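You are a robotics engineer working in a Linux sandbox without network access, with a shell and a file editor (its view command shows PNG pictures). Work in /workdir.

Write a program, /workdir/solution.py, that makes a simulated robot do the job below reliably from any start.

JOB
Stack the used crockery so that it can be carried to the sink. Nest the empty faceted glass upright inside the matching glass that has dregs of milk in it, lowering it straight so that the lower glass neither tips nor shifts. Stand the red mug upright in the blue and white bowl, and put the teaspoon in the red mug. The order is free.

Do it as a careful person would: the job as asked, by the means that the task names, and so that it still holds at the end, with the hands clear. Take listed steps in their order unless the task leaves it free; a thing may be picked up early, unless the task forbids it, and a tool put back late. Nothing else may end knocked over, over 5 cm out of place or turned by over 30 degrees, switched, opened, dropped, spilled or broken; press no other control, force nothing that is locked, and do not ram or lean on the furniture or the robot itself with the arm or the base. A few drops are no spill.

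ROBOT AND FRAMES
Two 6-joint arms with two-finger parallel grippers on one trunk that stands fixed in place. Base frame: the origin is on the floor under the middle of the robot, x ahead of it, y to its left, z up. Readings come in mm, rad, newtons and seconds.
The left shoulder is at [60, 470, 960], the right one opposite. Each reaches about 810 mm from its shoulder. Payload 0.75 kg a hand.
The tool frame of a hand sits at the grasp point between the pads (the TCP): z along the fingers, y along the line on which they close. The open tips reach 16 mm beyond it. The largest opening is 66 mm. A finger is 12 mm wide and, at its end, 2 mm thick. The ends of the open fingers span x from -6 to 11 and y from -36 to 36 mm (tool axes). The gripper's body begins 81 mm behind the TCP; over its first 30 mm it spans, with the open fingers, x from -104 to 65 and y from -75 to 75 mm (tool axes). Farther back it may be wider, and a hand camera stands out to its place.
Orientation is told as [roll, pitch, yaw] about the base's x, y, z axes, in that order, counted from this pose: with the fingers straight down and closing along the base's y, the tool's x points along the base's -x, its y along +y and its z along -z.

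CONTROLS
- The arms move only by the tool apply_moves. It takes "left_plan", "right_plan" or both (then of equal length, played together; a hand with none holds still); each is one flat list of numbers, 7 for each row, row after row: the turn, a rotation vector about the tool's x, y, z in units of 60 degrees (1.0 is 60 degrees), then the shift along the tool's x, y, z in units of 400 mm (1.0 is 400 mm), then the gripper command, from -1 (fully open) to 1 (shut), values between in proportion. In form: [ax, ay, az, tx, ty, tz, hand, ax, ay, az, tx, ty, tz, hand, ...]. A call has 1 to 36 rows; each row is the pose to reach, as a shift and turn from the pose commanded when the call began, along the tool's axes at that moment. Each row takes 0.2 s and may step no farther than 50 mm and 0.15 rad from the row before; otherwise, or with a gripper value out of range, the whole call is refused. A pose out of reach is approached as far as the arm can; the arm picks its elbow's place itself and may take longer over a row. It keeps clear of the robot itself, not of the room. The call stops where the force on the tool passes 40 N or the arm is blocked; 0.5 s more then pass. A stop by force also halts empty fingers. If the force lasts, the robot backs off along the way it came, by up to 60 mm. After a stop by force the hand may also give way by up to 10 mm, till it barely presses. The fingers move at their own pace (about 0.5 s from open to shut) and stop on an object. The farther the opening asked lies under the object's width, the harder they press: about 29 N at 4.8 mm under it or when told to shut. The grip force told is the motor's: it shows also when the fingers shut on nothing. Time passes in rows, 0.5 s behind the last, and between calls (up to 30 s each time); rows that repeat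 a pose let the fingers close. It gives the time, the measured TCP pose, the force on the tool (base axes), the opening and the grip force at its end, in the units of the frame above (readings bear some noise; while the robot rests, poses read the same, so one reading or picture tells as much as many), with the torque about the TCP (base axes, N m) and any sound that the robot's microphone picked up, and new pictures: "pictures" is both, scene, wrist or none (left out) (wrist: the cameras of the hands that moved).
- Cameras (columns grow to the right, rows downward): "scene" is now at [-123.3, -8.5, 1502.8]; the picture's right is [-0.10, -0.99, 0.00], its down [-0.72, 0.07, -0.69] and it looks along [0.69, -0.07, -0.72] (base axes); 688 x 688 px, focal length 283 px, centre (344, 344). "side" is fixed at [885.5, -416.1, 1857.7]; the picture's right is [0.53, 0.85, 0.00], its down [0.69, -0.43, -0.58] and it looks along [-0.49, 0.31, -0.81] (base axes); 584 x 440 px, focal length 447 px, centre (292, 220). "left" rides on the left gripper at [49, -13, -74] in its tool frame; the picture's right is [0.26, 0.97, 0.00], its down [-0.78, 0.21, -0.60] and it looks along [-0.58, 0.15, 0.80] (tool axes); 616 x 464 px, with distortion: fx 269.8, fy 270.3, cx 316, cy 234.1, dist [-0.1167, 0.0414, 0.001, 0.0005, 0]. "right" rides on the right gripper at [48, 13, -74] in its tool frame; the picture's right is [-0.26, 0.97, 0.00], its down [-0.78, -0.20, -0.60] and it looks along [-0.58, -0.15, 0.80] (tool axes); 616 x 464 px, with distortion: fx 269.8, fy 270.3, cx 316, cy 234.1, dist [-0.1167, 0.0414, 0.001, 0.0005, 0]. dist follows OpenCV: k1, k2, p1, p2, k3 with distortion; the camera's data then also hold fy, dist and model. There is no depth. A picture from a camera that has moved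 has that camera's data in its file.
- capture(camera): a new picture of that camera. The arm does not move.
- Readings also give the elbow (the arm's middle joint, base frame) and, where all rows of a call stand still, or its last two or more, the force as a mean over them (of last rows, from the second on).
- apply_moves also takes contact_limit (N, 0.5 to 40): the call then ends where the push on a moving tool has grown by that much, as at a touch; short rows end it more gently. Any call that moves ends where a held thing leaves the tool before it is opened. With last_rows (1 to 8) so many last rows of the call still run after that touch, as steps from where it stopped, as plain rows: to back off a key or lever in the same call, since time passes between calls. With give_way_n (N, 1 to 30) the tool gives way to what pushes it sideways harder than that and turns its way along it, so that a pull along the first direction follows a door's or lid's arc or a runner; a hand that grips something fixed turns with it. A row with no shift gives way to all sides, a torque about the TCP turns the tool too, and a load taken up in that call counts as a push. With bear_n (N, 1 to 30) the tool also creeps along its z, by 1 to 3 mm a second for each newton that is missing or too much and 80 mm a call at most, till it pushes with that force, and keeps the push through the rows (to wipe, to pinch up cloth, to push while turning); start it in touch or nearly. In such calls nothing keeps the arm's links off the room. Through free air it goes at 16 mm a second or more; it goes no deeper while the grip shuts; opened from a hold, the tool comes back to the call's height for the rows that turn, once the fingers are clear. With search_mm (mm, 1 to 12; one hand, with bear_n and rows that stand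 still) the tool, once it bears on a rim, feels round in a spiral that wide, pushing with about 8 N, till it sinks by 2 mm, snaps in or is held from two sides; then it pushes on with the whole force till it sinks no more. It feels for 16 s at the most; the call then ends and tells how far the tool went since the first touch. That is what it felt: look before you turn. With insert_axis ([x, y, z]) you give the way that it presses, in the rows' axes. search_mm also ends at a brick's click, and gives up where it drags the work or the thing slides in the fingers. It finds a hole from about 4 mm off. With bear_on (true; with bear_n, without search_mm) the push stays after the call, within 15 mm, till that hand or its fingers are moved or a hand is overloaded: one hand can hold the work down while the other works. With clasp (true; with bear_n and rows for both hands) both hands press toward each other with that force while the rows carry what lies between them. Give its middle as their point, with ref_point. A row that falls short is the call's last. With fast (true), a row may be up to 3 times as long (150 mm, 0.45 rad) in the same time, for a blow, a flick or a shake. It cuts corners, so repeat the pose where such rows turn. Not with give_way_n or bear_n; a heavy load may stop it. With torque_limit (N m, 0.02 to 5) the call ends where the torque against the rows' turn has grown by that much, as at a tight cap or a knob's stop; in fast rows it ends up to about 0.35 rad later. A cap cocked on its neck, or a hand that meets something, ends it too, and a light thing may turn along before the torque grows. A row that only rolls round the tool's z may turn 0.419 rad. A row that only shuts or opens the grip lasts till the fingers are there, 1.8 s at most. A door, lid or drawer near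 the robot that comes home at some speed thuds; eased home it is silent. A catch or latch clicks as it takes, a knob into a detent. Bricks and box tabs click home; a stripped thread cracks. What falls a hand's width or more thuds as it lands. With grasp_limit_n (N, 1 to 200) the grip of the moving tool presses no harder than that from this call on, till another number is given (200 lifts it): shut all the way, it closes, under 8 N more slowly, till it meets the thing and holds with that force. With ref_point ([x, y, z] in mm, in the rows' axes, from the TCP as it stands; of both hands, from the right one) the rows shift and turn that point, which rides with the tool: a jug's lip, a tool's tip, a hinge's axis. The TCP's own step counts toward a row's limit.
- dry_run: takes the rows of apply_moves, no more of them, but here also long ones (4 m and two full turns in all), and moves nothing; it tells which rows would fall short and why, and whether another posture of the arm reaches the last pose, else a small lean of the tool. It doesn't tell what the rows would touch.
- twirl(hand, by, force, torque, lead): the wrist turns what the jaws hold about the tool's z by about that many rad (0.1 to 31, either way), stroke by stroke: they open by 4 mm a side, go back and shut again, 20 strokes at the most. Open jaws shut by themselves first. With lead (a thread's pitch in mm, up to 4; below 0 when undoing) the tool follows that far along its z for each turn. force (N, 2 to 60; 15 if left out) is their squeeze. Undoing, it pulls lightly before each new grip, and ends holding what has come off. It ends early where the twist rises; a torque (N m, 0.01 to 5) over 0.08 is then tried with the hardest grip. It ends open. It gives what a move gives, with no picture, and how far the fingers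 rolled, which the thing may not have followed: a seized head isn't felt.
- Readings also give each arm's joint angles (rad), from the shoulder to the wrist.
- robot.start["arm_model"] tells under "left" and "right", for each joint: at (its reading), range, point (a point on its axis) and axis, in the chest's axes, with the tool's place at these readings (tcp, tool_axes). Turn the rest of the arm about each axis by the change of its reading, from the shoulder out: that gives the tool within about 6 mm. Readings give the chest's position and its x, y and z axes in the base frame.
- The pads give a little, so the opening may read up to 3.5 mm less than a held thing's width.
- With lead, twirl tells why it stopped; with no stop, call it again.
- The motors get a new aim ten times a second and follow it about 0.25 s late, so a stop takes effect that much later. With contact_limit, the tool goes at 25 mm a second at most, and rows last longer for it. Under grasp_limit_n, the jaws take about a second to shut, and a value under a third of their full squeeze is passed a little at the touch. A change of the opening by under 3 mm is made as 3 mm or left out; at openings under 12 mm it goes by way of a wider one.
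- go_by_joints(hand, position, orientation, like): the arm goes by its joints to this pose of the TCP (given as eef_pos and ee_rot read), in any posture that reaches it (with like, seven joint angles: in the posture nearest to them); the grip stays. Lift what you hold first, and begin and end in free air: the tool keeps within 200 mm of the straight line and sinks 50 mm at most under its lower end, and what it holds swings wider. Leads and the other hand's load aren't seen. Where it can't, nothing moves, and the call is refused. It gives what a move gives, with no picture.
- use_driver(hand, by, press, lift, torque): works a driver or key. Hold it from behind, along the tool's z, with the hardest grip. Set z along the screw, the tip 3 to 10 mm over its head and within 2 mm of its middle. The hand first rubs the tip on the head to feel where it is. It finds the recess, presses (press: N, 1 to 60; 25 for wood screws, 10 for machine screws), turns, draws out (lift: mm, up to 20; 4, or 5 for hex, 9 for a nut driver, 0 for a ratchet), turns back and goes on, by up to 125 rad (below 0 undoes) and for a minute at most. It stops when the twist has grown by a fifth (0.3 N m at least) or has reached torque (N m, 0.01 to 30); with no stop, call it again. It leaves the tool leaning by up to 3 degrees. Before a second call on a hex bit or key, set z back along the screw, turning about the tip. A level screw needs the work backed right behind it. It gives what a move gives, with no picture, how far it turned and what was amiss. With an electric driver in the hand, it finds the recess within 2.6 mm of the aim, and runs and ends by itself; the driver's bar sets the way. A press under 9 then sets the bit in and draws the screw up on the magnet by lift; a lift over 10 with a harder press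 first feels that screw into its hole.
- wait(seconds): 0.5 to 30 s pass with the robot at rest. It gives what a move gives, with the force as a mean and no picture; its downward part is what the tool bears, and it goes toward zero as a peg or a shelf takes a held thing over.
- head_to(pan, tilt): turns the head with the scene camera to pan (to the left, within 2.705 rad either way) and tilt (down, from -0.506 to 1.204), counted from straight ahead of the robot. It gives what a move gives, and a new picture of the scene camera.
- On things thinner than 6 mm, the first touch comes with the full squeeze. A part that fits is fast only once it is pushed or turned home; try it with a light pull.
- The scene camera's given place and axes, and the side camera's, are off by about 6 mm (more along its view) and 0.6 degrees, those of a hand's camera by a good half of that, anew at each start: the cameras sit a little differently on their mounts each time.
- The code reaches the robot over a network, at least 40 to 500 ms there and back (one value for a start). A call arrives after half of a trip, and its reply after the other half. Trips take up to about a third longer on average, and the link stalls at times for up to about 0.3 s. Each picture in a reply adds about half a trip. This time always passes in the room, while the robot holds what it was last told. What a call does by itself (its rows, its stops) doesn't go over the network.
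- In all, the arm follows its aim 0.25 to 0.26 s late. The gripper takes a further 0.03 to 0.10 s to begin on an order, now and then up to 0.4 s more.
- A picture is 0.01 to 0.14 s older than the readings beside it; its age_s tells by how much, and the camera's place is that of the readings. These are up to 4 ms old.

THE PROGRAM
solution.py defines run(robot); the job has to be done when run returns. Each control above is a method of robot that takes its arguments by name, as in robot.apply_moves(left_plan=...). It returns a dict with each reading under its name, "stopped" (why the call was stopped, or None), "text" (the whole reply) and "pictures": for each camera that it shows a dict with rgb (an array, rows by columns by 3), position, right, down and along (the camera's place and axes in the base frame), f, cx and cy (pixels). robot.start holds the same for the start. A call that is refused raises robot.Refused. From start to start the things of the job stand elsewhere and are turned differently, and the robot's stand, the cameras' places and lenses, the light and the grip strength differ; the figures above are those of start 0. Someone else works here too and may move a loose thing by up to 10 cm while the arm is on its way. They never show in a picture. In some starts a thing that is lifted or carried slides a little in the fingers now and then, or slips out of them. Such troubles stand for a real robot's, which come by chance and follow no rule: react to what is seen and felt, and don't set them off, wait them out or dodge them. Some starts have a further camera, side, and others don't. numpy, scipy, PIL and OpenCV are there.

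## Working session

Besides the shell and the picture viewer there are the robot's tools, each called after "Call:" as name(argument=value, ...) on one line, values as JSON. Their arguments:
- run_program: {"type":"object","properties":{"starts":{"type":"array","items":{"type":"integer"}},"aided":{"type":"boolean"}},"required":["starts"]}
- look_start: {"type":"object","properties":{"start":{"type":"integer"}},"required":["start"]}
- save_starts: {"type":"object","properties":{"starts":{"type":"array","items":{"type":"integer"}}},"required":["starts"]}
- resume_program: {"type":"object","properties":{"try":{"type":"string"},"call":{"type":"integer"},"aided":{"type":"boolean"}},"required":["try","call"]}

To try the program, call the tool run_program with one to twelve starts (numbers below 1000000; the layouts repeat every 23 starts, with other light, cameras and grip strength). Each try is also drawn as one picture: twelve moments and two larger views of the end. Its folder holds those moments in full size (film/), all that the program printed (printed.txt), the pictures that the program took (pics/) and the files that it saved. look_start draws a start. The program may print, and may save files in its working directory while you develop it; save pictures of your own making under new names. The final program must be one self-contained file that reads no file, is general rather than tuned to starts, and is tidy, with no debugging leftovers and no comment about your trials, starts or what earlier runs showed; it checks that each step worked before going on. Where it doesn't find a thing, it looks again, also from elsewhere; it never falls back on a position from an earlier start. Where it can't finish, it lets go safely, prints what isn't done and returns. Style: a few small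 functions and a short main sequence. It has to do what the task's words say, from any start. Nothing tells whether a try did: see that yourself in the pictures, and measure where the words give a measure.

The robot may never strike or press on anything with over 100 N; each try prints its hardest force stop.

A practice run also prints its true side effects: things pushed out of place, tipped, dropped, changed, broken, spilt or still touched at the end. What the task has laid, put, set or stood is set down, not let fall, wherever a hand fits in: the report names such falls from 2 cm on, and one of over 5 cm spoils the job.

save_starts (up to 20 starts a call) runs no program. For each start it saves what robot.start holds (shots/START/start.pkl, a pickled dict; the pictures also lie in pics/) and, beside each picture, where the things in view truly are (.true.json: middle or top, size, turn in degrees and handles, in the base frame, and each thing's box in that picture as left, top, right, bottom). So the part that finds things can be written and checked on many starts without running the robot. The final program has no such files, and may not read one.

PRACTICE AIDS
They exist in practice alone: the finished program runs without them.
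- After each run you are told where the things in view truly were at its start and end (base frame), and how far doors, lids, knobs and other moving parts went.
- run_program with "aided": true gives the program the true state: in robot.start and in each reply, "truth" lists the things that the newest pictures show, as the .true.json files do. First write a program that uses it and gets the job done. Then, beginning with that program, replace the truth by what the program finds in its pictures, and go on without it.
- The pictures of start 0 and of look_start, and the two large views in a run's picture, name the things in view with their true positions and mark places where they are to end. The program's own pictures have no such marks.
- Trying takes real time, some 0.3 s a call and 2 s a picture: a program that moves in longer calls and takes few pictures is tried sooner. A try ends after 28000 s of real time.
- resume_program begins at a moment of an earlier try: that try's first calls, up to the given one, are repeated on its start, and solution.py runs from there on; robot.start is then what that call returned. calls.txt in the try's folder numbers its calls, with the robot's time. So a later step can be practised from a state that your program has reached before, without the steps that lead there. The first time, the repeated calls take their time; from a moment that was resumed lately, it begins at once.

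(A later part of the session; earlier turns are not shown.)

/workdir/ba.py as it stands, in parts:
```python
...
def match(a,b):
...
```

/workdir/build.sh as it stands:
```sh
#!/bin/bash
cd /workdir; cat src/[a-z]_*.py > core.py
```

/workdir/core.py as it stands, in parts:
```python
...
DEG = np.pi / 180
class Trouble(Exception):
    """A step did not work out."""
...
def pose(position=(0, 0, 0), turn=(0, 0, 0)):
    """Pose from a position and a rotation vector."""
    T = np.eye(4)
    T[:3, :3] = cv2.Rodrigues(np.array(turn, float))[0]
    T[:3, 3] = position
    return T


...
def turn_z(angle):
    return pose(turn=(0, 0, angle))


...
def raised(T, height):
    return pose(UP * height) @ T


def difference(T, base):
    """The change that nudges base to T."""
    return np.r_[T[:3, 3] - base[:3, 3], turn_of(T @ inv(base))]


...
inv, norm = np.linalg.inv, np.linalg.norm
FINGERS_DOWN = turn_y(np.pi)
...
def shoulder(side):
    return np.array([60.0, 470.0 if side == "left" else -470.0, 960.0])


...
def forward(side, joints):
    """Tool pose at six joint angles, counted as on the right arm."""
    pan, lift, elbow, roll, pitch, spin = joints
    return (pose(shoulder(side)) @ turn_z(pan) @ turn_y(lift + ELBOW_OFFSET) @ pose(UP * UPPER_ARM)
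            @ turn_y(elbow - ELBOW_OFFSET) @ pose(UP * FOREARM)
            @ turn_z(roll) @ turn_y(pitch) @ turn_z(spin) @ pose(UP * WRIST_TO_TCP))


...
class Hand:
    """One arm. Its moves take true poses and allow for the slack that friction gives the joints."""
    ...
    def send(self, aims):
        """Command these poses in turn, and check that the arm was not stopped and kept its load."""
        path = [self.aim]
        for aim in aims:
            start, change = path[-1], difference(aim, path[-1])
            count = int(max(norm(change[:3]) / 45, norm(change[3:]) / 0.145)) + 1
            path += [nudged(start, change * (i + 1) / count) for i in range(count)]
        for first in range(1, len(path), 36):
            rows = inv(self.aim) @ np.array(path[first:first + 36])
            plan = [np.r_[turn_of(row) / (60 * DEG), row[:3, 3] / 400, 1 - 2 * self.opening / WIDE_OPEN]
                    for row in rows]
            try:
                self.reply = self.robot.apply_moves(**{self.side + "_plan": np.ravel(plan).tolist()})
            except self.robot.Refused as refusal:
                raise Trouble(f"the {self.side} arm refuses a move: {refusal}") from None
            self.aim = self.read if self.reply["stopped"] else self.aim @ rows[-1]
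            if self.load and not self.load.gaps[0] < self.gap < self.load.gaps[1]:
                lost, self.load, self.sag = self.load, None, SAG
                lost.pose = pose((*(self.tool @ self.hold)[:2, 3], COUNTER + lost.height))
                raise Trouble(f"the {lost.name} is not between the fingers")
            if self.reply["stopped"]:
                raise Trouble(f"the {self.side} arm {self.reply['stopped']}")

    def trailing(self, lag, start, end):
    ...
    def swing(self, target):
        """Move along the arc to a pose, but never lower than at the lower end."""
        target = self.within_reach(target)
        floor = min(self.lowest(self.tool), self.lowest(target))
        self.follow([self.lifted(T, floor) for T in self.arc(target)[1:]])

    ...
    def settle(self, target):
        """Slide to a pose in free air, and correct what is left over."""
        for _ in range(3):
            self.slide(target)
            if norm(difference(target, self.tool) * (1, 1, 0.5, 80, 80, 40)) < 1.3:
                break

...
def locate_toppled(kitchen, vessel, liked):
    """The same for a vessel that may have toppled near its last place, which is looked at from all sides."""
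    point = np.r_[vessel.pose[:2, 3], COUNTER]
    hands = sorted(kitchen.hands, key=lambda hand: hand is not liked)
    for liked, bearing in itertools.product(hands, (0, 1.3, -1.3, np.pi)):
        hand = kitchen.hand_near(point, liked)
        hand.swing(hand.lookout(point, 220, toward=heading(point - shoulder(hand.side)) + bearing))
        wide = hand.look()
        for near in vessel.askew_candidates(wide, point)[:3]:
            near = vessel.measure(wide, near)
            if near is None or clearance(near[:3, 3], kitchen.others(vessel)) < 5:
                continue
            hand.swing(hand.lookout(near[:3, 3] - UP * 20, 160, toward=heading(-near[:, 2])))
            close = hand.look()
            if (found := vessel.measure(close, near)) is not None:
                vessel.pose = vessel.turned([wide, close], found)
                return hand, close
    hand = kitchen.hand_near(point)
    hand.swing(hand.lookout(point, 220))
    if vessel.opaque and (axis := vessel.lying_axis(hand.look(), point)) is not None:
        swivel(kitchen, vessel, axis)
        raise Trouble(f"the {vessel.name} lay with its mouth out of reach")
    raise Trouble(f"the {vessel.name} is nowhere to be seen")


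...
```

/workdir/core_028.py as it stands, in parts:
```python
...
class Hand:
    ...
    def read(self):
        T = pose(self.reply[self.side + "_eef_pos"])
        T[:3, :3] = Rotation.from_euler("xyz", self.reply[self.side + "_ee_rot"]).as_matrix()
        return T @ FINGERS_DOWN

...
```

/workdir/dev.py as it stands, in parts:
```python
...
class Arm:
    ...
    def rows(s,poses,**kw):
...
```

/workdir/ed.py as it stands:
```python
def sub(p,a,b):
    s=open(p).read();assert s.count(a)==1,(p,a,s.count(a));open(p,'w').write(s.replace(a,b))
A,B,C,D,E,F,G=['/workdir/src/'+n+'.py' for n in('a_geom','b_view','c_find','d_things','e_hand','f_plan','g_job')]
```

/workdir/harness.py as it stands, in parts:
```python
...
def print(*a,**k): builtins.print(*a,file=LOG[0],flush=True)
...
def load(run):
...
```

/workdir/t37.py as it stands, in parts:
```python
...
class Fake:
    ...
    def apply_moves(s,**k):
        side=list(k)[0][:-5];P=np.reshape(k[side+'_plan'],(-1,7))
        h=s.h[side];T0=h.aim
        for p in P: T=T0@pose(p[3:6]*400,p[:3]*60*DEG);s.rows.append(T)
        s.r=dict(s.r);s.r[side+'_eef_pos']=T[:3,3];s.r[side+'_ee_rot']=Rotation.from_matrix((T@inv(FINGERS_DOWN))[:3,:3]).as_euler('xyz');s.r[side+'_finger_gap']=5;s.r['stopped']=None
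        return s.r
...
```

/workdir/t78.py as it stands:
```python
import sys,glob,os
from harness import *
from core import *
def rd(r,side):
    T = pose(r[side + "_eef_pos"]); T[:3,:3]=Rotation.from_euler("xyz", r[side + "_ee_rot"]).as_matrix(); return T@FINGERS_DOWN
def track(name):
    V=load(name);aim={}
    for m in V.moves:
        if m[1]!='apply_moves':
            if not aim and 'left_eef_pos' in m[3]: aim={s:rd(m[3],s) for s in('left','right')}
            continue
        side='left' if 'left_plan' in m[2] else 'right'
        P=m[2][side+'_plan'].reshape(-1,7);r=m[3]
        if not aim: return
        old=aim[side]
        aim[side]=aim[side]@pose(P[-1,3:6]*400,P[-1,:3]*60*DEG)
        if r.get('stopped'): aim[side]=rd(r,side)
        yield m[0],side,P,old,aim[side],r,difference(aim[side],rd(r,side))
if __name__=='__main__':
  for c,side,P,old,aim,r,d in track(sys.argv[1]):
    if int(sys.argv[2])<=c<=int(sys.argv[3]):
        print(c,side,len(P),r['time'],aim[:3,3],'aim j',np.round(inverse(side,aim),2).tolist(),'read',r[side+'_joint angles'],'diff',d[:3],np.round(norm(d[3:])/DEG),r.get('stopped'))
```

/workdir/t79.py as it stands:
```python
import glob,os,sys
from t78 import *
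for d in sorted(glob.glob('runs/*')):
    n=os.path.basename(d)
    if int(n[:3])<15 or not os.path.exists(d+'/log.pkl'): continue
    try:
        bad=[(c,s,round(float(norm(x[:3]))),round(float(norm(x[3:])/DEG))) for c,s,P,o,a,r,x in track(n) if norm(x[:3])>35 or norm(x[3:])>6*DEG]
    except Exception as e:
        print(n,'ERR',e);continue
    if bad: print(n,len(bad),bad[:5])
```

```bash
cd /workdir && python t78.py 036_start1 42 62 | cut -c1-260; echo; python t78.py 020_start5 412 424 | cut -c1-260; echo; python t78.py 034_start20 70 80 | cut -c1-260; cat dev_lay.py; sed -n 15,32p runs/036_start1/log.txt | cut -c1-200
```

```text
42 right 3 89.2 [ 370.1   -4.8 1001.5] aim j [1.16, 0.42, 1.34, -0.63, 1.01, -2.0] read [1.166, 0.415, 0.0, 1.333, -0.649, 1.014, -2.004] diff [-0.5 -0.6 -3.9] 1.0 None
43 right 3 90.7 [ 370.1   -4.8 1001.5] aim j [1.16, 0.42, 1.34, -0.63, 1.01, -2.0] read [1.168, 0.415, 0.0, 1.335, -0.651, 1.014, -2.002] diff [-0.4 -0.6 -3.4] 1.0 None
44 right 8 92.9 [ 369.9   -6.4 1046.8] aim j [1.16, 0.36, 1.29, -0.62, 1.05, -2.04] read [1.166, 0.414, 0.0, 1.3, -0.627, 1.051, -2.037] diff [-0.2 -2.  32.4] 3.0 None
46 right 36 102.0 [ 399.8 -145.8 1046.4] aim j [0.68, 0.36, 1.14, 0.2, 1.6, 0.13] read [0.688, 0.41, 0.0, 1.121, 0.176, 1.62, 0.136] diff [-3.  -2.5 20.1] 3.0 None
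47 right 36 109.9 [ 356.3 -144.7 1107.8] aim j [0.48, -0.1, 1.87, 1.11, 1.01, 2.55] read [0.482, -0.063, 0.0, 1.869, 1.091, 1.009, 2.541] diff [-4.3 -0.8 15.7] 2.0 None
48 right 25 113.7 [ 400.  -193.4 1120.4] aim j [0.68, -0.33, 2.18, 0.24, 0.04, -1.69] read [0.515, -0.176, 0.0, 2.046, 1.276, 0.595, 3.056] diff [  8.7 -34.2  22.4] 36.0 None
50 right 20 119.7 [ 394.8 -187.5 1019.5] aim j [0.71, -0.17, 2.37, -3.04, 0.27, 1.59] read [0.459, -0.059, 0.0, 2.217, 1.696, 0.593, 2.505] diff [ -7.8 -10.9   2.4] 35.0 None
51 right 20 124.3 [ 384.6 -186.9 1026.9] aim j [0.73, -0.21, 2.38, -3.05, 0.25, 1.57] read [0.447, -0.08, 0.0, 2.229, 1.644, 0.621, 2.519] diff [-10.5  -6.4   8.8] 35.0 None
52 right 21 129.2 [ 377.9 -183.7 1027.4] aim j [0.74, -0.22, 2.39, -3.07, 0.25, 1.56] read [0.449, -0.099, 0.0, 2.246, 1.627, 0.632, 2.496] diff [-9.  -2.3  8.1] 35.0 None
53 right 10 131.8 [ 361.  -179.8 1008.4] aim j [0.5, -0.15, 2.32, 1.61, 0.58, 2.4] read [0.382, -0.009, 0.0, 2.018, 1.114, 0.998, 2.318] diff [ -9.5   3.5 -11.5] 34.0 None
54 right 7 133.9 [ 366.7 -186.1 1008.9] aim j [0.76, -0.22, 2.43, -3.07, 0.24, 1.57] read [0.431, -0.117, 0.0, 2.278, 1.616, 0.63, 2.513] diff [-17.2   5.8  -3.7] 33.0 None
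55 right 3 135.2 [ 366.4 -185.7 1003.9] aim j [0.76, -0.21, 2.44, -3.08, 0.27, 1.58] read [0.431, -0.117, 0.0, 2.281, 1.63, 0.63, 2.492] diff [-17.4   6.2  -8.6] 33.0 None
56 right 1 136.0 [ 366.5 -185.9 1008.8] aim j [0.76, -0.22, 2.43, -3.07, 0.24, 1.57] read [0.431, -0.119, 0.0, 2.281, 1.625, 0.628, 2.501] diff [-17.    6.4  -3.5] 33.0 None
57 right 3 137.5 [ 366.5 -185.9 1008.8] aim j [0.76, -0.22, 2.43, -3.07, 0.24, 1.57] read [0.436, -0.11, 0.0, 2.288, 1.597, 0.623, 2.492] diff [-13.6   6.2   5.2] 35.0 None
58 right 14 140.9 [ 368.2 -227.2 1016.1] aim j [0.33, -0.22, 2.35, 1.5, 0.71, 2.54] read [0.253, 0.059, 0.0, 1.957, 1.044, 1.115, 2.426] diff [-28.7  -4.5   8.7] 35.0 None
59 right 3 142.2 [ 368.2 -227.2 1016.1] aim j [0.33, -0.22, 2.35, 1.5, 0.71, 2.54] read [0.251, 0.059, 0.0, 1.957, 1.044, 1.117, 2.426] diff [-29.   -4.    8.4] 35.0 None
60 right 11 145.0 [ 395.2 -223.4 1045. ] aim j [0.25, -0.01, 1.9, 1.01, 1.16, 2.51] read [0.353, 0.267, 0.0, 1.45, 0.689, 1.499, 2.339] diff [-19.5 -19.3   9. ] 35.0 None
61 right 10 147.8 [ 410.7 -204.  1107.3] aim j [0.35, 0.22, 1.29, 0.7, 1.63, 2.47] read [0.546, 0.473, 0.0, 0.812, 0.428, 1.963, 2.229] diff [  5.3 -34.    5.4] 35.0 None
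62 right 3 150.1 [ 410.7 -204.  1107.3] aim j [0.35, 0.22, 1.29, 0.7, 1.63, 2.47] read [0.546, 0.473, 0.0, 0.813, 0.428, 1.963, 2.229] diff [  5.3 -34.    5.5] 35.0 None

412 left 3 1022.5 [490.9 187.2 996.4] aim j [-0.72, 0.23, 2.19, 2.62, 0.82, 2.45] read [0.714, 0.223, 0.0, 2.194, -2.623, 0.808, -2.459] diff [-0.3 -3.6  2.1] 1.0 None
413 left 5 1024.1 [518.8 182.7 994.3] aim j [-0.68, 0.29, 2.09, 2.65, 0.77, 2.45] read [0.679, 0.281, 0.0, 2.1, -2.651, 0.763, -2.454] diff [ 1.6 -2.2  0.6] 1.0 None
414 left 3 1025.5 [518.8 182.7 994.3] aim j [-0.68, 0.29, 2.09, 2.65, 0.77, 2.45] read [0.677, 0.281, 0.0, 2.098, -2.651, 0.759, -2.452] diff [ 1.2 -2.1  0.7] 1.0 None
415 left 8 1027.7 [ 517.   184.  1028.9] aim j [-0.68, 0.21, 2.08, 2.62, 0.72, 2.48] read [0.677, 0.258, 0.0, 2.091, -2.63, 0.723, -2.47] diff [-1.  -1.1 28.6] 3.0 None
417 left 36 1030.5 [ 454.5  358.1 1153.1] aim j [-0.44, 0.31, 0.87, 0.4, 2.05, 2.45] read [0.724, 0.099, 0.0, 1.939, -2.005, 0.565, -3.047] diff [-64.9 164.9  72. ] 148.0 None
418 left 11 1033.3 [ 433.5  384.1 1129.4] aim j [-0.31, 0.08, 1.25, 0.17, 1.77, 1.79] read [0.735, 0.161, 0.0, 1.618, -1.333, 0.668, -3.061] diff [-114.   191.7    5.9] 147.0 None
420 left 36 1036.5 [ 508.8  265.5 1124.1] aim j [-0.76, 0.18, 1.45, 1.01, 1.26, 2.57] read [0.532, 0.052, 0.0, 1.929, -2.286, 0.079, -2.66] diff [-19.7  57.9  57. ] 93.0 None
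421 left 35 1039.7 [ 431.2  385.9 1110.6] aim j [-0.29, 0.06, 1.34, 0.12, 1.71, 1.77] read [0.618, 0.052, 0.0, 1.782, -1.398, 0.494, -3.054] diff [-115.   147.6   -6.4] 154.0 None
422 left 36 1041.9 [ 512.8  299.1 1116.9] aim j [-0.69, 0.1, 1.58, 1.03, 1.15, 2.58] read [0.452, 0.021, 0.0, 1.976, -3.033, 0.07, -1.918] diff [-21.3  57.7  51.4] 88.0 None
423 left 36 1049.7 [ 432.7  388.1 1109.1] aim j [-0.27, 0.07, 1.32, 0.11, 1.72, 1.75] read [0.567, 0.298, 0.0, 1.089, -0.852, 1.344, -2.791] diff [-134.1   67.5  -56.9] 89.0 None
424 left 1 1050.5 [ 432.7  388.1 1109.1] aim j [-0.27, 0.07, 1.32, 0.11, 1.72, 1.75] read [0.567, 0.298, 0.0, 1.087, -0.85, 1.344, -2.791] diff [-134.1   67.4  -57. ] 89.0 None

70 left 1 168.8 [ 413.8  125.7 1046.6] aim j [-0.46, 0.71, 0.82, -0.95, 1.96, -2.49] read [0.461, 0.752, 0.0, 0.813, 0.939, 1.96, 2.491] diff [-3.8 -0.4 16. ] 2.0 None
71 left 3 170.6 [ 413.8  125.7 1046.6] aim j [-0.46, 0.71, 0.82, -0.95, 1.96, -2.49] read [0.461, 0.752, 0.0, 0.815, 0.939, 1.96, 2.489] diff [-3.7 -0.5 16.2] 2.0 None
72 left 13 174.2 [ 453.4  148.7 1059.2] aim j [-0.39, 1.02, 0.21, -1.1, 2.18, -2.78] read [0.396, 0.981, 0.0, 0.286, 1.063, 2.161, 2.737] diff [0.5 0.7 2.6] 1.0 None
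73 left 3 175.8 [ 453.4  148.7 1059.2] aim j [-0.39, 1.02, 0.21, -1.1, 2.18, -2.78] read [0.396, 0.983, 0.0, 0.284, 1.063, 2.161, 2.737] diff [0.5 0.7 2.6] 0.0 None
74 left 8 177.4 [ 440.7  152.  1107.6] aim j [-0.39, 0.92, 0.21, -1.11, 2.18, -2.82] read [0.396, 0.998, 0.0, 0.218, 1.082, 2.18, 2.784] diff [-11.3   2.7  43.4] 4.0 None
75 left 7 179.7 [ 404.2  168.  1118.9] aim j [-0.39, 0.56, 0.83, -0.97, 2.05, -2.56] read [0.394, 0.637, 0.0, 0.853, 0.942, 2.035, 2.519] diff [-10.7   2.4  41.2] 4.0 None
76 left 3 181.7 [ 404.2  168.  1118.9] aim j [-0.39, 0.56, 0.83, -0.97, 2.05, -2.56] read [0.394, 0.637, 0.0, 0.853, 0.941, 2.035, 2.519] diff [-10.6   2.2  40.9] 4.0 None
77 left 3 183.5 [ 404.2  168.  1118.9] aim j [-0.39, 0.56, 0.83, -0.97, 2.05, -2.56] read [0.394, 0.635, 0.0, 0.853, 0.937, 2.035, 2.519] diff [-10.6   1.9  41. ] 4.0 None
78 left 8 186.0 [ 414.9  165.8 1103.8] aim j [-0.39, 0.65, 0.73, -0.98, 2.09, -2.62] read [0.394, 0.688, 0.0, 0.763, 0.949, 2.079, 2.573] diff [-6.3 -0.3 26.6] 2.0 None
79 left 4 187.8 [ 399.4  173.7 1121.1] aim j [-0.39, 0.56, 0.83, -0.96, 2.08, -2.58] read [0.394, 0.63, 0.0, 0.852, 0.93, 2.068, 2.541] diff [-11.1   1.9  40.3] 4.0 None
80 left 3 189.6 [ 399.4  173.7 1121.1] aim j [-0.39, 0.56, 0.83, -0.96, 2.08, -2.58] read [0.394, 0.63, 0.0, 0.852, 0.929, 2.068, 2.541] diff [-11.1   1.8  40.2] 4.0 None
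import sys; sys.path.insert(0,'/workdir')
import harness, core
from core import *
def lay(kitchen, thing, target, rng):
    locate(kitchen, target, None); locate(kitchen, thing, None)
    others = kitchen.others(thing); p0 = thing.pose
    ways = [(h, g) for h in kitchen.hands for c, g in thing.grasps(h.side) if abs(g[2,0]) < .7 and abs(g[2,0]) > .45]
    ways = [(h, g) for h, g in ways if pose_costs(h, (p0 @ g)[None], others)[0] < 10]
    lean = thing.lying * DEG; z = COUNTER + (thing.ring.radius + 1.3) * np.sin(lean)
    for _ in range(3000):
        c = (target.pose[:2,3] + p0[:2,3]) / 2 + rng.normal(size=2) * 60
        roll = rng.choice([-62, 62]) * DEG if thing.handle else rng.uniform(-3, 3)
        T = pose((*c, z)) @ turn_z(rng.uniform(0, 6.283)) @ turn_y(lean) @ pose((0, 0, 45)) @ turn_z(roll); T[2,3] = z
        O = carry(T, thing.outline())
        if O[:,0].min() < kitchen.edge + 30 or O[:,0].max() > kitchen.edge + 250 or clearance(O * (1,1,0), others).min() < 20: continue
        ok = [(h, g) for h, g in ways if pose_costs(h, np.array([T @ g, before_mouth(T) @ g]), others).max() < 3]
        if ok: break
    else: harness.print('LAY impossible'); return True
    hand, g = ok[rng.integers(len(ok))]
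    locate(kitchen, thing, hand); kitchen.make_way_for(hand)
    pick_up(hand, thing, g); carry_to(kitchen, hand, T); hand.look()
    hand.settle(raised(T @ inv(hand.hold), 20)); hand.lower(raised(T @ inv(hand.hold), -8))
    hand.let_go(); hand.slide(pose(T[:3,2] * 35) @ hand.tool, 5); withdraw(hand)
    thing.pose = pose((*(carry(T, (0,0,-45))[:2] + rng.normal(size=2) * 35), COUNTER + thing.height))
    harness.print('LAID', thing.name, T[:3,3], 'mouth', round(heading(T[:,2]) / DEG))
    return True
def job(robot):
    glass = Vessel("empty glass", (GLASS_RIM, GLASS_LEDGE, GLASS_FLOOR), (90, 117), pinch=21, depth=-3, lying=78)
    milk_glass = Vessel("glass with milk", (GLASS_RIM, GLASS_LEDGE), (90,), milk=True)
    mug = Vessel("red mug", (MUG_RIM, MUG_FLOOR), (95, 109), tint=RED, handle=True, pinch=27, depth=14)
    bowl = Vessel("bowl", (BOWL_RIM,), (68,), tint=BLUE)
    kitchen = Kitchen(robot, [bowl, mug, milk_glass, glass, Spoon()])
    persist(2, kitchen.get_bearings)
    rng = np.random.default_rng(int(robot.start['pictures']['scene']['rgb'].sum()))
    for thing, target in ((glass, milk_glass), (mug, bowl)):
        persist(1, lay, kitchen, thing, target, rng)
        if not persist(3, put, kitchen, thing, target): core.print('NOT DONE', thing.name)
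    persist(3, step_back, kitchen)
run = harness.wrap(job)
 v11 c28 empty glass: a=0.79 [ 386.9  -43.4 1010. ] yaw 0 tilt 0.0 d [-0.6 -0.3  0. ] | err [ 1.9 -1.4  0. ] true yaw 0.0 tilt 0
  located empty glass [ 386.9  -43.4 1010. ] yaw 0 tilt 0.0 | err [ 1.9 -1.4  0. ] true yaw 0.0 tilt 0
 v12 c30 empty glass: a=0.96 [ 387.2  -42.3 1008. ] yaw 0 tilt 0.0 d [ 0.3  1.1 -2. ] | err [ 2.2 -0.3 -2. ] true yaw 0.0 tilt 0
 v13 c32 empty glass: a=0.88 [ 387.3  -42.4 1008.3] yaw 0 tilt 0.0 d [ 0.  -0.   0.3] | err [ 2.3 -0.4 -1.7] true yaw 0.0 tilt 0
   lower c42 left 0.9 gap 28.1 off [0.6 0.7] 22:19.5/5 .. 14:12.5/6 11:9.2/6 8:6.8/6 5:3.7/6 2:2.4/7 -1:0.9/9
 v14 c45 HELD empty glass: a=0.96 [ 377.6  -41.  1021.8] yaw -1 tilt 5.1 hold [ 3.6 37.1 -9.4] chg [-4.5 -3.3 -9.4 -1.3  5.   0.9] | err [-2.4 -1.   1.8] true yaw -5.0 tilt 4
 v15 c49 HELD empty glass: a=1.00 [ 394.7 -185.5 1065.5] yaw 4 tilt 66.3 hold [ 5.3 39.  -6.9] chg [ 1.8  2.   2.5  1.5 -1.5 -1. ] | err [ 11.7 -39.5 -27.5] true yaw 1.0 tilt 65
   settle c52 off [-14.3   7.1   2.5 -15.5 -13.8  35.1]
   lower c56 left 23.5 gap 6.3 off [-17.8  -3.8] 21:32.1/21 .. 22:23.8/13 17:23.7/16 22:23.5/9
  let go 6.3 [ 388.3 -221.1  980.2] yaw 4 tilt 62.4
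  let go 28.1 None
LAID empty glass [ 386.8 -203.6  960.8] mouth -106
 v16 c64 glass with milk: a=0.84 [ 484.4 -309.4 1010. ] yaw 0 tilt 0.0 d [-0.8  0.7  0. ] | err [-0.6 -1.4  0. ] true yaw -159.0 tilt 0
 v16 c64 glass with milk: a=0.12 None  | err [6.1 0.4 8. ] true yaw 20.0 tilt 78
 v16 c64 glass with milk: a=0.29 None  | err [ 22.6 -50.6   8. ] true yaw 20.0 tilt 78
overview glass with milk [array([ 486., -319.]), array([532., 259.]), array([ 400., -183.])]
 v17 c68 glass with milk: a=0.78 [ 484.2 -308.7 1010. ] yaw 0 tilt 0.0 d [ 0.9  0.5 -0. ] | err [-0.8 -0.7 -0. ] true yaw -159.0 tilt 0
 v18 c70 glass with milk: a=0.67 [ 484.1 -309.1 1010. ] yaw 0 tilt 0.0 d [-0.1 -0.4  0. ] | err [-0.9 -1.1  0. ] true yaw -159.0 tilt 0
```

```bash
cd /workdir; cat > solution.py <<'E'
import numpy as np
def run(robot):
    print(robot.start.get('text'))
    print({k:v for k,v in robot.start.items() if k not in ('pictures','text','truth','arm_model')})
    r=robot.apply_moves(right_plan=[0,0,0,0,0,0,1]*3)
    print(r['text'])
    print(robot.dry_run(right_plan=[0,0,0,0,0,0,1]))
    print(robot.dry_run(right_plan=[0,0,0.3,0,0,0,1]))
    print(robot.dry_run(right_plan=[0,0,-0.3,0,0,0,1]))
E
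```

```text
(no output)
```

Call:
resume_program(try="036_start1", call=48, aided=true)

```text
start 1: the program ran to its end; ended at 115 s after 4 calls; force stops 0; side effects: bistro glass tipped; bistro glass is still touched; picture: runs/037_start1/film.png
truly, at the start (base frame, mm): faceted glass middle [385.0, -42.0, 965.0], turned 0.0 degrees; faceted glass middle [464.0, -300.0, 965.0], turned -175.0 degrees; mug middle [415.0, 207.0, 967.0], turned -90.0 degrees; cereal bowl middle [304.0, 398.0, 954.0], turned 148.0 degrees; teaspoon middle [267.0, 196.0, 927.0], turned -129.0 degrees; hob screw middle [536.0, -500.0, 923.0], turned -87.0 degrees; hob screw middle [540.0, -410.0, 928.0], turned -90.0 degrees; hob screw middle [562.0, -468.0, 923.0], turned 47.0 degrees; insulating tape middle [550.0, -630.0, 929.0], turned -90.0 degrees; spanner middle [525.0, 160.0, 924.0], turned -107.0 degrees; blanking cap middle [570.0, -280.0, 944.0], turned -90.0 degrees; gas union middle [570.0, -280.0, 935.0], turned -90.0 degrees; spanner middle [545.0, 315.0, 923.0], turned -42.0 degrees; tool drawer middle [465.0, -431.0, 774.0], slid to 0.0 (shut 0.0, open 420.0); hob screw middle [654.0, -430.0, 932.0], turned -90.0 degrees; screw dish middle [670.0, -430.0, 933.0], turned -90.0 degrees
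truly, at the end (base frame, mm): faceted glass middle [383.0, -146.0, 1047.0], turned 1.0 degrees; faceted glass middle [464.0, -300.0, 965.0], turned -175.0 degrees; mug middle [415.0, 207.0, 967.0], turned -90.0 degrees; cereal bowl middle [304.0, 398.0, 954.0], turned 148.0 degrees; teaspoon middle [267.0, 196.0, 927.0], turned -129.0 degrees; cross-head screwdriver middle [500.0, -70.0, 934.0], turned 86.0 degrees; blanking cap middle [570.0, -280.0, 944.0], turned -90.0 degrees; pliers middle [571.0, -52.0, 928.0], turned -81.0 degrees; gas union middle [570.0, -280.0, 935.0], turned -90.0 degrees; detail brush middle [640.0, -235.0, 928.0], turned -114.0 degrees; black probe middle [495.0, 528.0, 926.0], turned -90.0 degrees; wire brush middle [648.0, 20.0, 940.0], turned -79.0 degrees; red probe middle [520.0, 528.0, 926.0], turned -90.0 degrees; plug fuse middle [569.0, 505.0, 923.0], turned -82.0 degrees; spanner middle [525.0, 160.0, 924.0], turned -107.0 degrees; medium burner cap middle [740.0, -210.0, 927.0], turned 52.0 degrees
truly, parts that move: tool drawer slides from 0 (shut) to 420 (open) mm: 0 at the start, 0 to 0 on the way, 0 at the end
': 65, 'foot_top_z': [978.0, 1117.0]}, {'name': 'faceted glass', 'centre': [464.0, -300.0, 965.0], 'size': [84.0, 82.0, 90.0], 'yaw': -175.0, 'tilt': 0, 'foot_top_z': [920.0, 1010.0]}, {'name': 'mug', 'centre': [415.0, 207.0, 967.0], 'size': [116.0, 78.0, 95.0], 'yaw': -90.0, 'tilt': 0, 'foot_top_z': [920.0, 1015.0], 'handles': [[416.0, 153.0, 975.0]]}, {'name': 'cereal bowl', 'centre': [304.0, 398.0, 954.0], 'size': [150.0, 148.0, 68.0], 'yaw': 148.0, 'tilt': 0, 'foot_top_z': [920.0, 988.0]}, {'name': 'teaspoon', 'centre': [267.0, 196.0, 927.0], 'size': [140.0, 29.0, 14.0], 'yaw': -129.0, 'tilt': 0, 'foot_top_z':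 [920.0, 934.0], 'handles': [[279.0, 211.0, 927.0]]}, {'name': 'cross-head screwdriver', 'centre': [500.0, -70.0, 934.0], 'size': [200.0, 28.0, 32.0], 'yaw': 86.0, 'tilt': 30, 'foot_top_z': [913.0, 955.0], 'handles': [[497.0, -119.0, 934.0]]}, {'name': 'blanking cap', 'centre': [570.0, -280.0, 944.0], 'size': [25.0, 25.0, 16.0], 'yaw': -90.0, 'tilt': 0, 'foot_top_z': [936.0, 952.0]}, {'name': 'pliers', 'centre': [571.0, -52.0, 928.0], 'size': [173.0, 40.0, 16.0], 'yaw': -81.0, 'tilt': 1, 'foot_top_z': [918.0, 937.0], 'handles': [[572.0, -11.0, 927.0]]}, {'name': 'gas union', 'centre': [570.0, -280.0, 935.0], 'size': [34.0, 29.0, 30.0], 'yaw': -90.0, 'tilt': 0, 'foot_top_z': [920.0, 950.0]}, {'name': 'detail brush', 'centre': [640.0, -235.0, 928.0], 'size': [190.0, 15.0, 17.0], 'yaw': -114.0, 'tilt': 0, 'foot_top_z': [920.0, 937.0], 'handles': [[655.0, -200.0, 924.0]]}, {'name': 'black probe', 'centre': [495.0, 528.0, 926.0], 'size': [115.0, 12.0, 12.0], 'yaw': -90.0, 'tilt': 0, 'foot_top_z': [920.0, 932.0], 'handles': [[495.0, 540.0, 926.0]]}, {'name': 'hob screw', 'centre': [540.0, -410.0, 928.0], 'size': [10.0, 8.0, 16.0], 'yaw': -90.0, 'tilt': 0, 'foot_top_z': [920.0, 936.0]}, {'name': 'wire brush', 'centre': [648.0, 20.0, 940.0], 'size': [266.0, 30.0, 40.0], 'yaw': -79.0, 'tilt': 0, 'foot_top_z': [920.0, 960.0], 'handles': [[634.0, 95.0, 953.0]]}, {'name': 'red probe', 'centre': [520.0, 528.0, 926.0], 'size': [115.0, 12.0, 12.0], 'yaw': -90.0, 'tilt': 0, 'foot_top_z': [920.0, 932.0], 'handles': [[520.0, 540.0, 926.0]]}, {'name': 'plug fuse', 'centre': [569.0, 505.0, 923.0], 'size': [25.0, 6.0, 6.0], 'yaw': -82.0, 'tilt': 15, 'foot_top_z': [919.0, 927.0]}, {'name': 'spanner', 'centre': [525.0, 160.0, 924.0], 'size': [174.0, 30.0, 9.0], 'yaw': -107.0, 'tilt': 1, 'foot_top_z':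 [918.0, 929.0], 'handles': [[524.0, 160.0, 924.0]]}], 'pictures': {}}
```

```bash
cd /workdir && cp core_028.py solution.py; python - <<'E'
import re
t=open('runs/037_start1/printed.txt').read()
t=re.sub(r"'truth': \[.*?\], 'pictures'","'pictures'",t,flags=re.S)
print(t[:6000])
E
```

```text
time: 113.7
left_eef_pos: [287.1, 474.2, 1169.3]
left_ee_rot: [0.04, -0.005, -0.028]
left_contact_force: [0.4, -0.8, 0.2]
left_torque: [-0.01, 0.01, 0.0]
left_finger_gap: 65.9
left_gripper_force: 0.0
left_joint angles: [0.017, -0.374, 0.0, 1.578, -0.044, 1.932, -0.026]
left_elbow: [6.1, 471.0, 1261.2]
right_eef_pos: [391.2, -159.3, 1098.1]
right_ee_rot: [-1.156, 0.143, 2.775]
right_contact_force: [14.4, 6.2, -0.7]
right_torque: [-0.17, -0.06, 0.36]
right_finger_gap: 7.0
right_gripper_force: 21.2
right_joint angles: [0.515, -0.176, 0.0, 2.046, 1.276, 0.595, 3.056]
right_elbow: [65.1, -466.9, 1265.8]
right hand out of reach, approached as far as the arm can: row 15 (row 15: joint 6 at its end (1 is at the shoulder); short by 2.0 mm and 0.087 rad)
right joints allow a turn about the tool's z of: [0.0, -6.109]
chest position: [0.2, -0.0, 959.8]
chest axes: [[1.0, 0.0, 0.0], [0.0, 1.0, 0.0], [0.0, 0.0, 1.0]]
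head pan, tilt: [0.0, 0.801]
{'stopped': None, 'time': 113.7, 'left_eef_pos': [287.1, 474.2, 1169.3], 'left_ee_rot': [0.04, -0.005, -0.028], 'left_contact_force': [0.4, -0.8, 0.2], 'left_torque': [-0.01, 0.01, 0.0], 'left_finger_gap': 65.9, 'left_gripper_force': 0.0, 'left_joint angles': [0.017, -0.374, 0.0, 1.578, -0.044, 1.932, -0.026], 'left_elbow': [6.1, 471.0, 1261.2], 'right_eef_pos': [391.2, -159.3, 1098.1], 'right_ee_rot': [-1.156, 0.143, 2.775], 'right_contact_force': [14.4, 6.2, -0.7], 'right_torque': [-0.17, -0.06, 0.36], 'right_finger_gap': 7.0, 'right_gripper_force': 21.2, 'right_joint angles': [0.515, -0.176, 0.0, 2.046, 1.276, 0.595, 3.056], 'right_elbow': [65.1, -466.9, 1265.8], 'right hand out of reach, approached as far as the arm can': 'row 15 (row 15: joint 6 at its end (1 is at the shoulder); short by 2.0 mm and 0.087 rad)', "right joints allow a turn about the tool's z of": [0.0, -6.109], 'chest position': [0.2, -0.0, 959.8], 'chest axes': [[1.0, 0.0, 0.0], [0.0, 1.0, 0.0], [0.0, 0.0, 1.0]], 'head pan, tilt': [0.0, 0.801]}
time: 114.9
left_eef_pos: [287.1, 474.2, 1169.3]
left_ee_rot: [0.042, -0.007, -0.028]
left_contact_force: [1.8, -0.4, 0.4]
left_mean force: [0.99, -0.12, 0.33]
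left_torque: [0.0, 0.04, 0.04]
left_finger_gap: 65.9
left_gripper_force: 0.1
left_joint angles: [0.017, -0.374, 0.0, 1.578, -0.044, 1.932, -0.026]
left_elbow: [6.1, 471.0, 1261.2]
right_eef_pos: [390.8, -159.3, 1098.0]
right_ee_rot: [-1.155, 0.14, 2.774]
right_contact_force: [14.4, 5.7, -0.8]
right_mean force: [14.64, 6.07, -0.79]
right_torque: [-0.18, -0.06, 0.33]
right_finger_gap: 7.0
right_gripper_force: 21.3
right_joint angles: [0.517, -0.178, 0.0, 2.046, 1.276, 0.595, 3.06]
right_elbow: [65.1, -466.9, 1265.8]
right joints allow a turn about the tool's z of: [0.0, -6.109]
chest position: [0.2, -0.0, 959.8]
chest axes: [[1.0, 0.0, 0.0], [0.0, 1.0, 0.0], [0.0, 0.0, 1.0]]
head pan, tilt: [0.0, 0.801]
{'stopped': None, 'text': 'every row is in reach', 'every row is in reach': '', 'pictures': {}}
{'stopped': None, 'text': 'right hand would fall short: row 1 (row 1: joint 6 at its end (1 is at the shoulder); short by 1.0 mm and 0.297 rad; another posture of the arm reaches the last pose)', 'right hand would fall short': 'row 1 (row 1: joint 6 at its end (1 is at the shoulder); short by 1.0 mm and 0.297 rad; another posture of the arm reaches the last pose)', 'pictures': {}}
{'stopped': None, 'text': 'every row is in reach', 'every row is in reach': '', 'pictures': {}}
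```

```bash
cd /workdir && cat > t80.py <<'E'
import glob,os,sys,collections
from t78 import *
keys=collections.Counter()
for d in sorted(glob.glob('runs/*')):
    n=os.path.basename(d)
    if int(n[:3])<13 or not os.path.exists(d+'/log.pkl'): continue
    try: V=load(n)
    except Exception as e: continue
    t=0
    for m in V.moves or []:
        for k,v in m[3].items():
            keys[k]+=1
            if 'reach' in k or 'short' in k:
                P=[a for b,a in m[2].items() if 'plan' in b][0]
                if n not in('036_start1','020_start5') or m[0] in (48,417): print(n,m[0],'rows',len(P)//7,'dt',round(m[3]['time']-t,1),k[:10],v[:150])
        t=m[3].get('time',t)
print(keys)
E
python t80.py
```

```text
019_start1 344 rows 19 dt 4.3 left hand  row 18 (row 18: joint 5, 6 at its end (1 is at the shoulder); short by 7.0 mm and 0.052 rad)
020_start1 47 rows 5 dt 1.9 right hand row 3 (row 3: the arm can't take that pose from this posture; short by 6.0 mm and 0.0 rad)
020_start1 58 rows 11 dt 2.5 right hand row 9 (row 9: joint 4 at its end (1 is at the shoulder); short by 3.0 mm and 0.087 rad)
020_start5 417 rows 36 dt 2.8 left hand  row 8 (row 8: joint 6 at its end (1 is at the shoulder); short by 11.0 mm and 0.017 rad)
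034_start20 74 rows 8 dt 1.6 left hand  row 3 (row 3: joint 5 at its end (1 is at the shoulder); short by 12.0 mm and 0.017 rad)
034_start9 76 rows 8 dt 2.4 left hand  row 7 (row 7: the arm is stretched; short by 10.0 mm and 0.017 rad)
036_start1 48 rows 25 dt 3.8 right hand row 15 (row 15: joint 6 at its end (1 is at the shoulder); short by 2.0 mm and 0.087 rad)
Counter({'stopped': 32248, 'truth': 32248, 'time': 23519, 'left_eef_pos': 23519, 'left_ee_rot': 23519, 'left_contact_force': 23519, 'left_torque': 23519, 'left_finger_gap': 23519, 'left_gripper_force': 23519, 'left_joint angles': 23519, 'left_elbow': 23519, 'right_eef_pos': 23519, 'right_ee_rot': 23519, 'right_contact_force': 23519, 'right_torque': 23519, 'right_finger_gap': 23519, 'right_gripper_force': 23519, 'right_joint angles': 23519, 'right_elbow': 23519, 'chest position': 23519, 'chest axes': 23519, 'head pan, tilt': 23519, "left joints allow a turn about the tool's z of": 14435, "right joints allow a turn about the tool's z of": 8960, 'taken': 8729, 'left_mean force': 1863, 'right_mean force': 1863, 'stops so far': 191, 'right hand out of reach, approached as far as the arm can': 55, 'left hand out of reach, approached as far as the arm can': 19, 'stopped in row 7 (left hand)': 6, 'stopped in row 14 (left hand)': 4, 'stopped in row 8 (left hand)': 3, 'stopped in row 15 (right hand)': 3, 'stopped in row 5 (left hand)': 3, 'stopped in row 6 (left hand)': 3, 'stopped in row 13 (left hand)': 3, 'stopped in row 6 (right hand)': 2, 'heard': 2, 'stopped in row 11 (left hand)': 2, 'stopped in row 10 (left hand)': 2, 'stopped in row 1 (left hand)': 2, 'stopped in row 17 (right hand)': 1, 'stopped in row 11 (right hand)': 1, 'stopped in row 9 (left hand)': 1, 'stopped in row 21 (left hand)': 1, 'stopped in row 36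 (left hand)': 1, 'stopped in row 12 (left hand)': 1, 'stopped in row 29 (right hand)': 1, 'stopped in row 28 (left hand)': 1, 'stopped in row 9 (right hand)': 1, 'stopped in row 4 (left hand)': 1})
```

```bash
cd /workdir && cat > t81.py <<'E'
import re
from t78 import *
for name,c0 in (('036_start1',48),('020_start5',417),('034_start20',74),('020_start1',47)):
  for hyp in ('row','read','last'):
    V=load(name);aim={};out=[]
    for m in V.moves:
        if m[1]!='apply_moves':
            if not aim and 'left_eef_pos' in m[3]: aim={s:rd(m[3],s) for s in('left','right')}
            continue
        side='left' if 'left_plan' in m[2] else 'right'
        P=m[2][side+'_plan'].reshape(-1,7);r=m[3]
        short=r.get(side+' hand out of reach, approached as far as the arm can')
        k=int(re.match(r'row (\d+)',short)[1])-1 if short and hyp=='row' else -1
        aim[side]=aim[side]@pose(P[k,3:6]*400,P[k,:3]*60*DEG)
        if r.get('stopped') or (short and hyp=='read'): aim[side]=rd(r,side)
        if m[0]==c0: s0=side
        if c0<=m[0]<c0+12 and side==s0:
            d=difference(aim[side],rd(r,side));out.append(f'{d[:3].round()}{norm(d[3:])/DEG:.1f}')
    print(name,hyp,' '.join(out))
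E
python t81.py
```

```text
036_start1 row [-5. -5. 13.]5.9 [-9.  1. -6.]5.7 [-12.   2.  -1.]5.5 [-11.   2.  -3.]5.8 [ -8.  -3. -24.]6.3 [-14.   3. -14.]5.0 [-13.   2. -19.]5.2 [-14.   3. -14.]5.0 [-10.   3.  -5.]5.9 [-8. -1.  6.]4.7 [-8. -0.  6.]4.7
036_start1 read [0. 0. 0.]0.0 [  2.   0. -18.]2.5 [ -1.   1. -13.]1.9 [  0.   1. -15.]2.2 [  4.  -7. -36.]5.0 [ -1.  -0. -26.]4.0 [ -0.  -1. -31.]4.3 [ -1.   0. -26.]4.2 [  2.   0. -17.]2.4 [ 6. -1. -3.]1.5 [ 6. -1. -3.]1.5
036_start1 last [  9. -34.  22.]35.6 [ -8. -11.   2.]34.7 [-10.  -6.   9.]34.9 [-9. -2.  8.]35.0 [ -9.   4. -12.]33.9 [-17.   6.  -4.]33.4 [-17.   6.  -9.]33.3 [-17.   6.  -3.]33.2 [-14.   6.   5.]35.0 [-29.  -5.   9.]34.5 [-29.  -4.   8.]34.5
020_start5 row [-4.  4. 41.]2.5 [ 2. -1. 22.]0.2 [-7.  4. 30.]2.8 [-2. -2. 27.]1.3 [-11.   7.  35.]8.3 [ 4. -6. 22.]7.7 [ 4. -6. 22.]7.8 [-20. -12.  35.]16.1 [ -9. -20.  18.]15.2 [-21.  -9.  31.]19.8 [24.  6. 36.]19.9
020_start5 read [0. 0. 0.]0.0 [  6.  -6. -21.]2.4 [0. 0. 0.]0.0 [0. 0. 0.]0.0 [0. 0. 0.]0.0 [  9.  -2. -18.]1.7 [  9.  -2. -19.]1.8 [0. 0. 0.]0.0 [  9.  -3. -19.]2.1 [0. 0. 0.]0.0 [  5.  -5. -15.]2.2
020_start5 last [-65. 165.  72.]148.0 [-114.  192.    6.]147.4 [-20.  58.  57.]92.6 [-115.  148.   -6.]154.1 [-21.  58.  51.]88.5 [-134.   67.  -57.]88.9 [-134.   67.  -57.]88.8 [-111.  155.  -14.]128.4 [-132.  147.  -54.]129.2 [12. 52. 61.]29.4 [-25.   1.  12.]29.2
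034_start20 row [-7.  2. 30.]3.3 [-6.  2. 27.]3.3 [-6.  2. 27.]3.2 [-6.  2. 27.]3.2 [-2. -1. 13.]1.5 [-6.  2. 27.]3.2 [-6.  2. 27.]3.2 [-7.  4. 17.]2.8 [-0. -0.  6.]0.8 [-8.  5. 25.]3.6
034_start20 read [0. 0. 0.]0.0 [ 1. -0.  0.]0.3 [ 1. -1. -0.]0.3 [ 1. -1. -0.]0.1 [  5.  -3. -15.]2.0 [ 1. -1. -0.]0.3 [ 1. -1. -0.]0.2 [ 4. -2. -4.]0.7 [  8.  -3. -17.]2.5 [ 5. -1.  0.]0.9
034_start20 last [-11.   3.  43.]3.6 [-11.   2.  41.]3.6 [-11.   2.  41.]3.6 [-11.   2.  41.]3.5 [-6. -0. 27.]1.8 [-11.   2.  40.]3.6 [-11.   2.  40.]3.5 [-14.   4.  30.]3.0 [-6.  0. 20.]1.2 [-12.   5.  39.]3.9
020_start1 row [-1. -3. 26.]2.4 [-0. -1.  5.]0.7 [ 1. -1.  5.]1.0 [-0. -0.  6.]0.9 [ 0. -0.  5.]0.6 [-1.  1.  4.]0.7 [-2. -0.  1.]0.6 [-2. -0. -2.]0.9 [-2.  1.  5.]0.5 [-1. -0.  5.]0.6 [-5. -1. 15.]5.3
020_start1 read [0. 0. 0.]0.0 [ -1.  -0. -21.]1.9 [  0.  -0. -21.]1.8 [ -1.   0. -20.]2.0 [ -0.  -0. -21.]2.2 [ -2.   0. -22.]2.2 [ -3.  -0. -26.]2.7 [ -3.  -0. -28.]3.1 [ -3.   1. -21.]2.8 [ -2.  -0. -21.]2.4 [0. 0. 0.]0.0
020_start1 last [-3. -8. 19.]2.6 [-2. -4. -2.]1.2 [-1. -4. -2.]1.5 [-2. -4. -1.]1.4 [-2. -4. -2.]1.2 [-3. -3. -3.]1.2 [-5. -4. -6.]1.1 [-4. -4. -9.]1.2 [-4. -3. -2.]0.9 [-3. -4. -2.]1.2 [ -7. -10.   9.]3.3
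```

```bash
cd /workdir && cp -r src src_bak12 && python - <<'E'
from ed import *
sub(E,'''        """Command these poses in turn, and check that the arm was not stopped and kept its load."""''','''        """Command these poses in turn, and check that the arm got through them and kept its load."""''')
sub(E,'''            self.aim = self.read if self.reply["stopped"] else self.aim @ rows[-1]
''','''            self.aim, hitch = self.aim @ rows[-1], self.reply["stopped"]
            if hitch:
                self.aim = self.read
            elif "out of reach" in self.reply["text"]:  # The call ends at the row that falls short.
                self.aim, hitch = forward(self.side, self.joints - self.sag), "fell short of a pose"
''')
sub(E,'''            if self.reply["stopped"]:
                raise Trouble(f"the {self.side} arm {self.reply['stopped']}")
''','''            if hitch:
                raise Trouble(f"the {self.side} arm {hitch}")
''')
sub(G,'''    """The same for a vessel that may have toppled near its last place, which is looked at from all sides."""''','''    """The same for a vessel that may have toppled near its last place. It is looked at from all
    sides, and if its mouth shows from none, it is turned round for the next try."""''')
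E
./build.sh; grep -n "debug" core.py; awk 'length>118{print FILENAME": "FNR": "length}' core.py; cat > solution.py <<'E'
import sys; sys.path.insert(0,'/workdir')
from core import *
def run(robot):
    np.set_printoptions(suppress=True,precision=1)
    hand=Hand(robot,'right',250)
    home = pose(shoulder('right') + (260, 60, 230)) @ FINGERS_DOWN
    def show(t):
        for T in (raised(home,-30),home@turn_z(1.5),pose((40,80,0))@home):
            hand.swing(T); a=difference(T,hand.tool); hand.settle(T); b=difference(T,hand.tool)
            print(t,'swing',a*(1,1,1,57,57,57),'settle',b*(1,1,1,57,57,57))
    show('before')
    for k,way in enumerate(([home@turn_z(a) for a in np.linspace(0,4.2,30)],[pose((d,0,0))@home for d in np.linspace(0,400,20)])):
        hand.swing(home)
        try: hand.send(way); print('no trouble')
        except Trouble as t: print(t, hand.joints)
        show(f'after{k}')
E
```

```text
(no output)
```

Call:
run_program(starts=[1], aided=true)

```text
start 1: the program ran to its end; ended at 59 s after 22 calls; force stops 0; side effects: none; picture: runs/038_start1/film.png
truly, at the start (base frame, mm): faceted glass middle [385.0, -42.0, 965.0], turned 0.0 degrees; faceted glass middle [464.0, -300.0, 965.0], turned -175.0 degrees; mug middle [415.0, 207.0, 967.0], turned -90.0 degrees; cereal bowl middle [304.0, 398.0, 954.0], turned 148.0 degrees; teaspoon middle [267.0, 196.0, 927.0], turned -129.0 degrees; hob screw middle [536.0, -500.0, 923.0], turned -87.0 degrees; hob screw middle [540.0, -410.0, 928.0], turned -90.0 degrees; hob screw middle [562.0, -468.0, 923.0], turned 47.0 degrees; insulating tape middle [550.0, -630.0, 929.0], turned -90.0 degrees; spanner middle [525.0, 160.0, 924.0], turned -107.0 degrees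; blanking cap middle [570.0, -280.0, 944.0], turned -90.0 degrees; gas union middle [570.0, -280.0, 935.0], turned -90.0 degrees; spanner middle [545.0, 315.0, 923.0], turned -42.0 degrees; tool drawer middle [465.0, -431.0, 774.0], slid to 0.0 (shut 0.0, open 420.0); hob screw middle [654.0, -430.0, 932.0], turned -90.0 degrees; screw dish middle [670.0, -430.0, 933.0], turned -90.0 degrees
truly, at the end (base frame, mm): faceted glass middle [385.0, -42.0, 965.0], turned 0.0 degrees; faceted glass middle [464.0, -300.0, 965.0], turned -175.0 degrees; mug middle [415.0, 207.0, 967.0], turned -90.0 degrees; cereal bowl middle [304.0, 398.0, 954.0], turned 148.0 degrees; teaspoon middle [267.0, 196.0, 927.0], turned -129.0 degrees; blanking cap middle [570.0, -280.0, 944.0], turned -90.0 degrees; hob screw middle [540.0, -410.0, 928.0], turned -90.0 degrees; gas union middle [570.0, -280.0, 935.0], turned -90.0 degrees; cross-head screwdriver middle [500.0, -70.0, 934.0], turned 86.0 degrees; hob screw middle [562.0, -468.0, 923.0], turned 47.0 degrees; spanner middle [525.0, 160.0, 924.0], turned -107.0 degrees; detail brush middle [640.0, -235.0, 928.0], turned -114.0 degrees; hob screw middle [654.0, -430.0, 932.0], turned -90.0 degrees; spanner middle [545.0, 315.0, 923.0], turned -42.0 degrees; screw dish middle [670.0, -430.0, 933.0], turned -90.0 degrees; hob screw middle [674.0, -415.0, 927.0], turned 48.0 degrees
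truly, parts that move: tool drawer slides from 0 (shut) to 420 (open) mm: 0 at the start, 0 to 0 on the way, 0 at the end
before swing [ 0.3 -0.2 -0.4 -0.2  0.1  0.3] settle [ 0.1  0.1 -0.5  0.2  0.3 -0.2]
before swing [ 0.6 -1.6  0.4 -0.3  0.4 -0.3] settle [ 0.1  0.2 -0.8  0.3  0.  -0.2]
before swing [-0.  -0.5  0.7  0.1 -0.1  0.2] settle [-0.5 -0.8 -0.1 -0.1  0.1 -0. ]
the right arm fell short of a pose [ 0.2 -0.2  1.4 -0.   2.   3.1]
after0 swing [-1.2  1.6  2.2 -0.  -0.7  0.9] settle [-0.7  0.7  0.6 -0.1 -0.1  0.1]
after0 swing [ 1.4  0.4 -0.3  0.2  0.2 -0.2] settle [ 0.8 -0.8 -0.6 -0.1  0.1 -0.1]
after0 swing [-1.   0.5  0.7 -0.   0.   0.1] settle [-0.6  0.6 -0.4  0.2 -0.   0.1]
the right arm fell short of a pose [ 0.1  0.4  0.6 -0.   2.2  0.2]
after1 swing [-5.1  0.3  5.5  0.1 -0.6 -0. ] settle [-0.6  1.   1.  -0.   0.  -0.1]
after1 swing [ 1.   0.  -1.1 -0.   0.3 -0.1] settle [ 0.6 -0.1 -0.8 -0.  -0.   0.1]
after1 swing [ 0.2  1.3  0.1 -0.2 -0.3  0. ] settle [-0.9  0.2  0.  -0.1 -0.1 -0.1]
```

```bash
cd /workdir && cp core.py solution.py && cp core.py core_039.py && python -m pyflakes solution.py 2>/dev/null; python -c "import solution" && grep -n "open(\|pickle\|truth\|/workdir" solution.py; ls runs | sed 's/.*start//' | sort -n | uniq | tr '\n' ' '
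```

```text
0 1 2 3 4 5 6 7 8 9 12 13 15 16 17 20 22 48 50 51 52 55 56 57 60 63 64 65 67 69 71 72 73 74 75 76 77 78 79 80 81 82 83 84 85 86 87 88 89 90 91 92 93 94 95 96 97 98 99 100 101 102 103 104 105 106 107 108 109 110 111 112 113 114 115 116 200 201 202 203 204 205 206 207 208 209 210 211 
```

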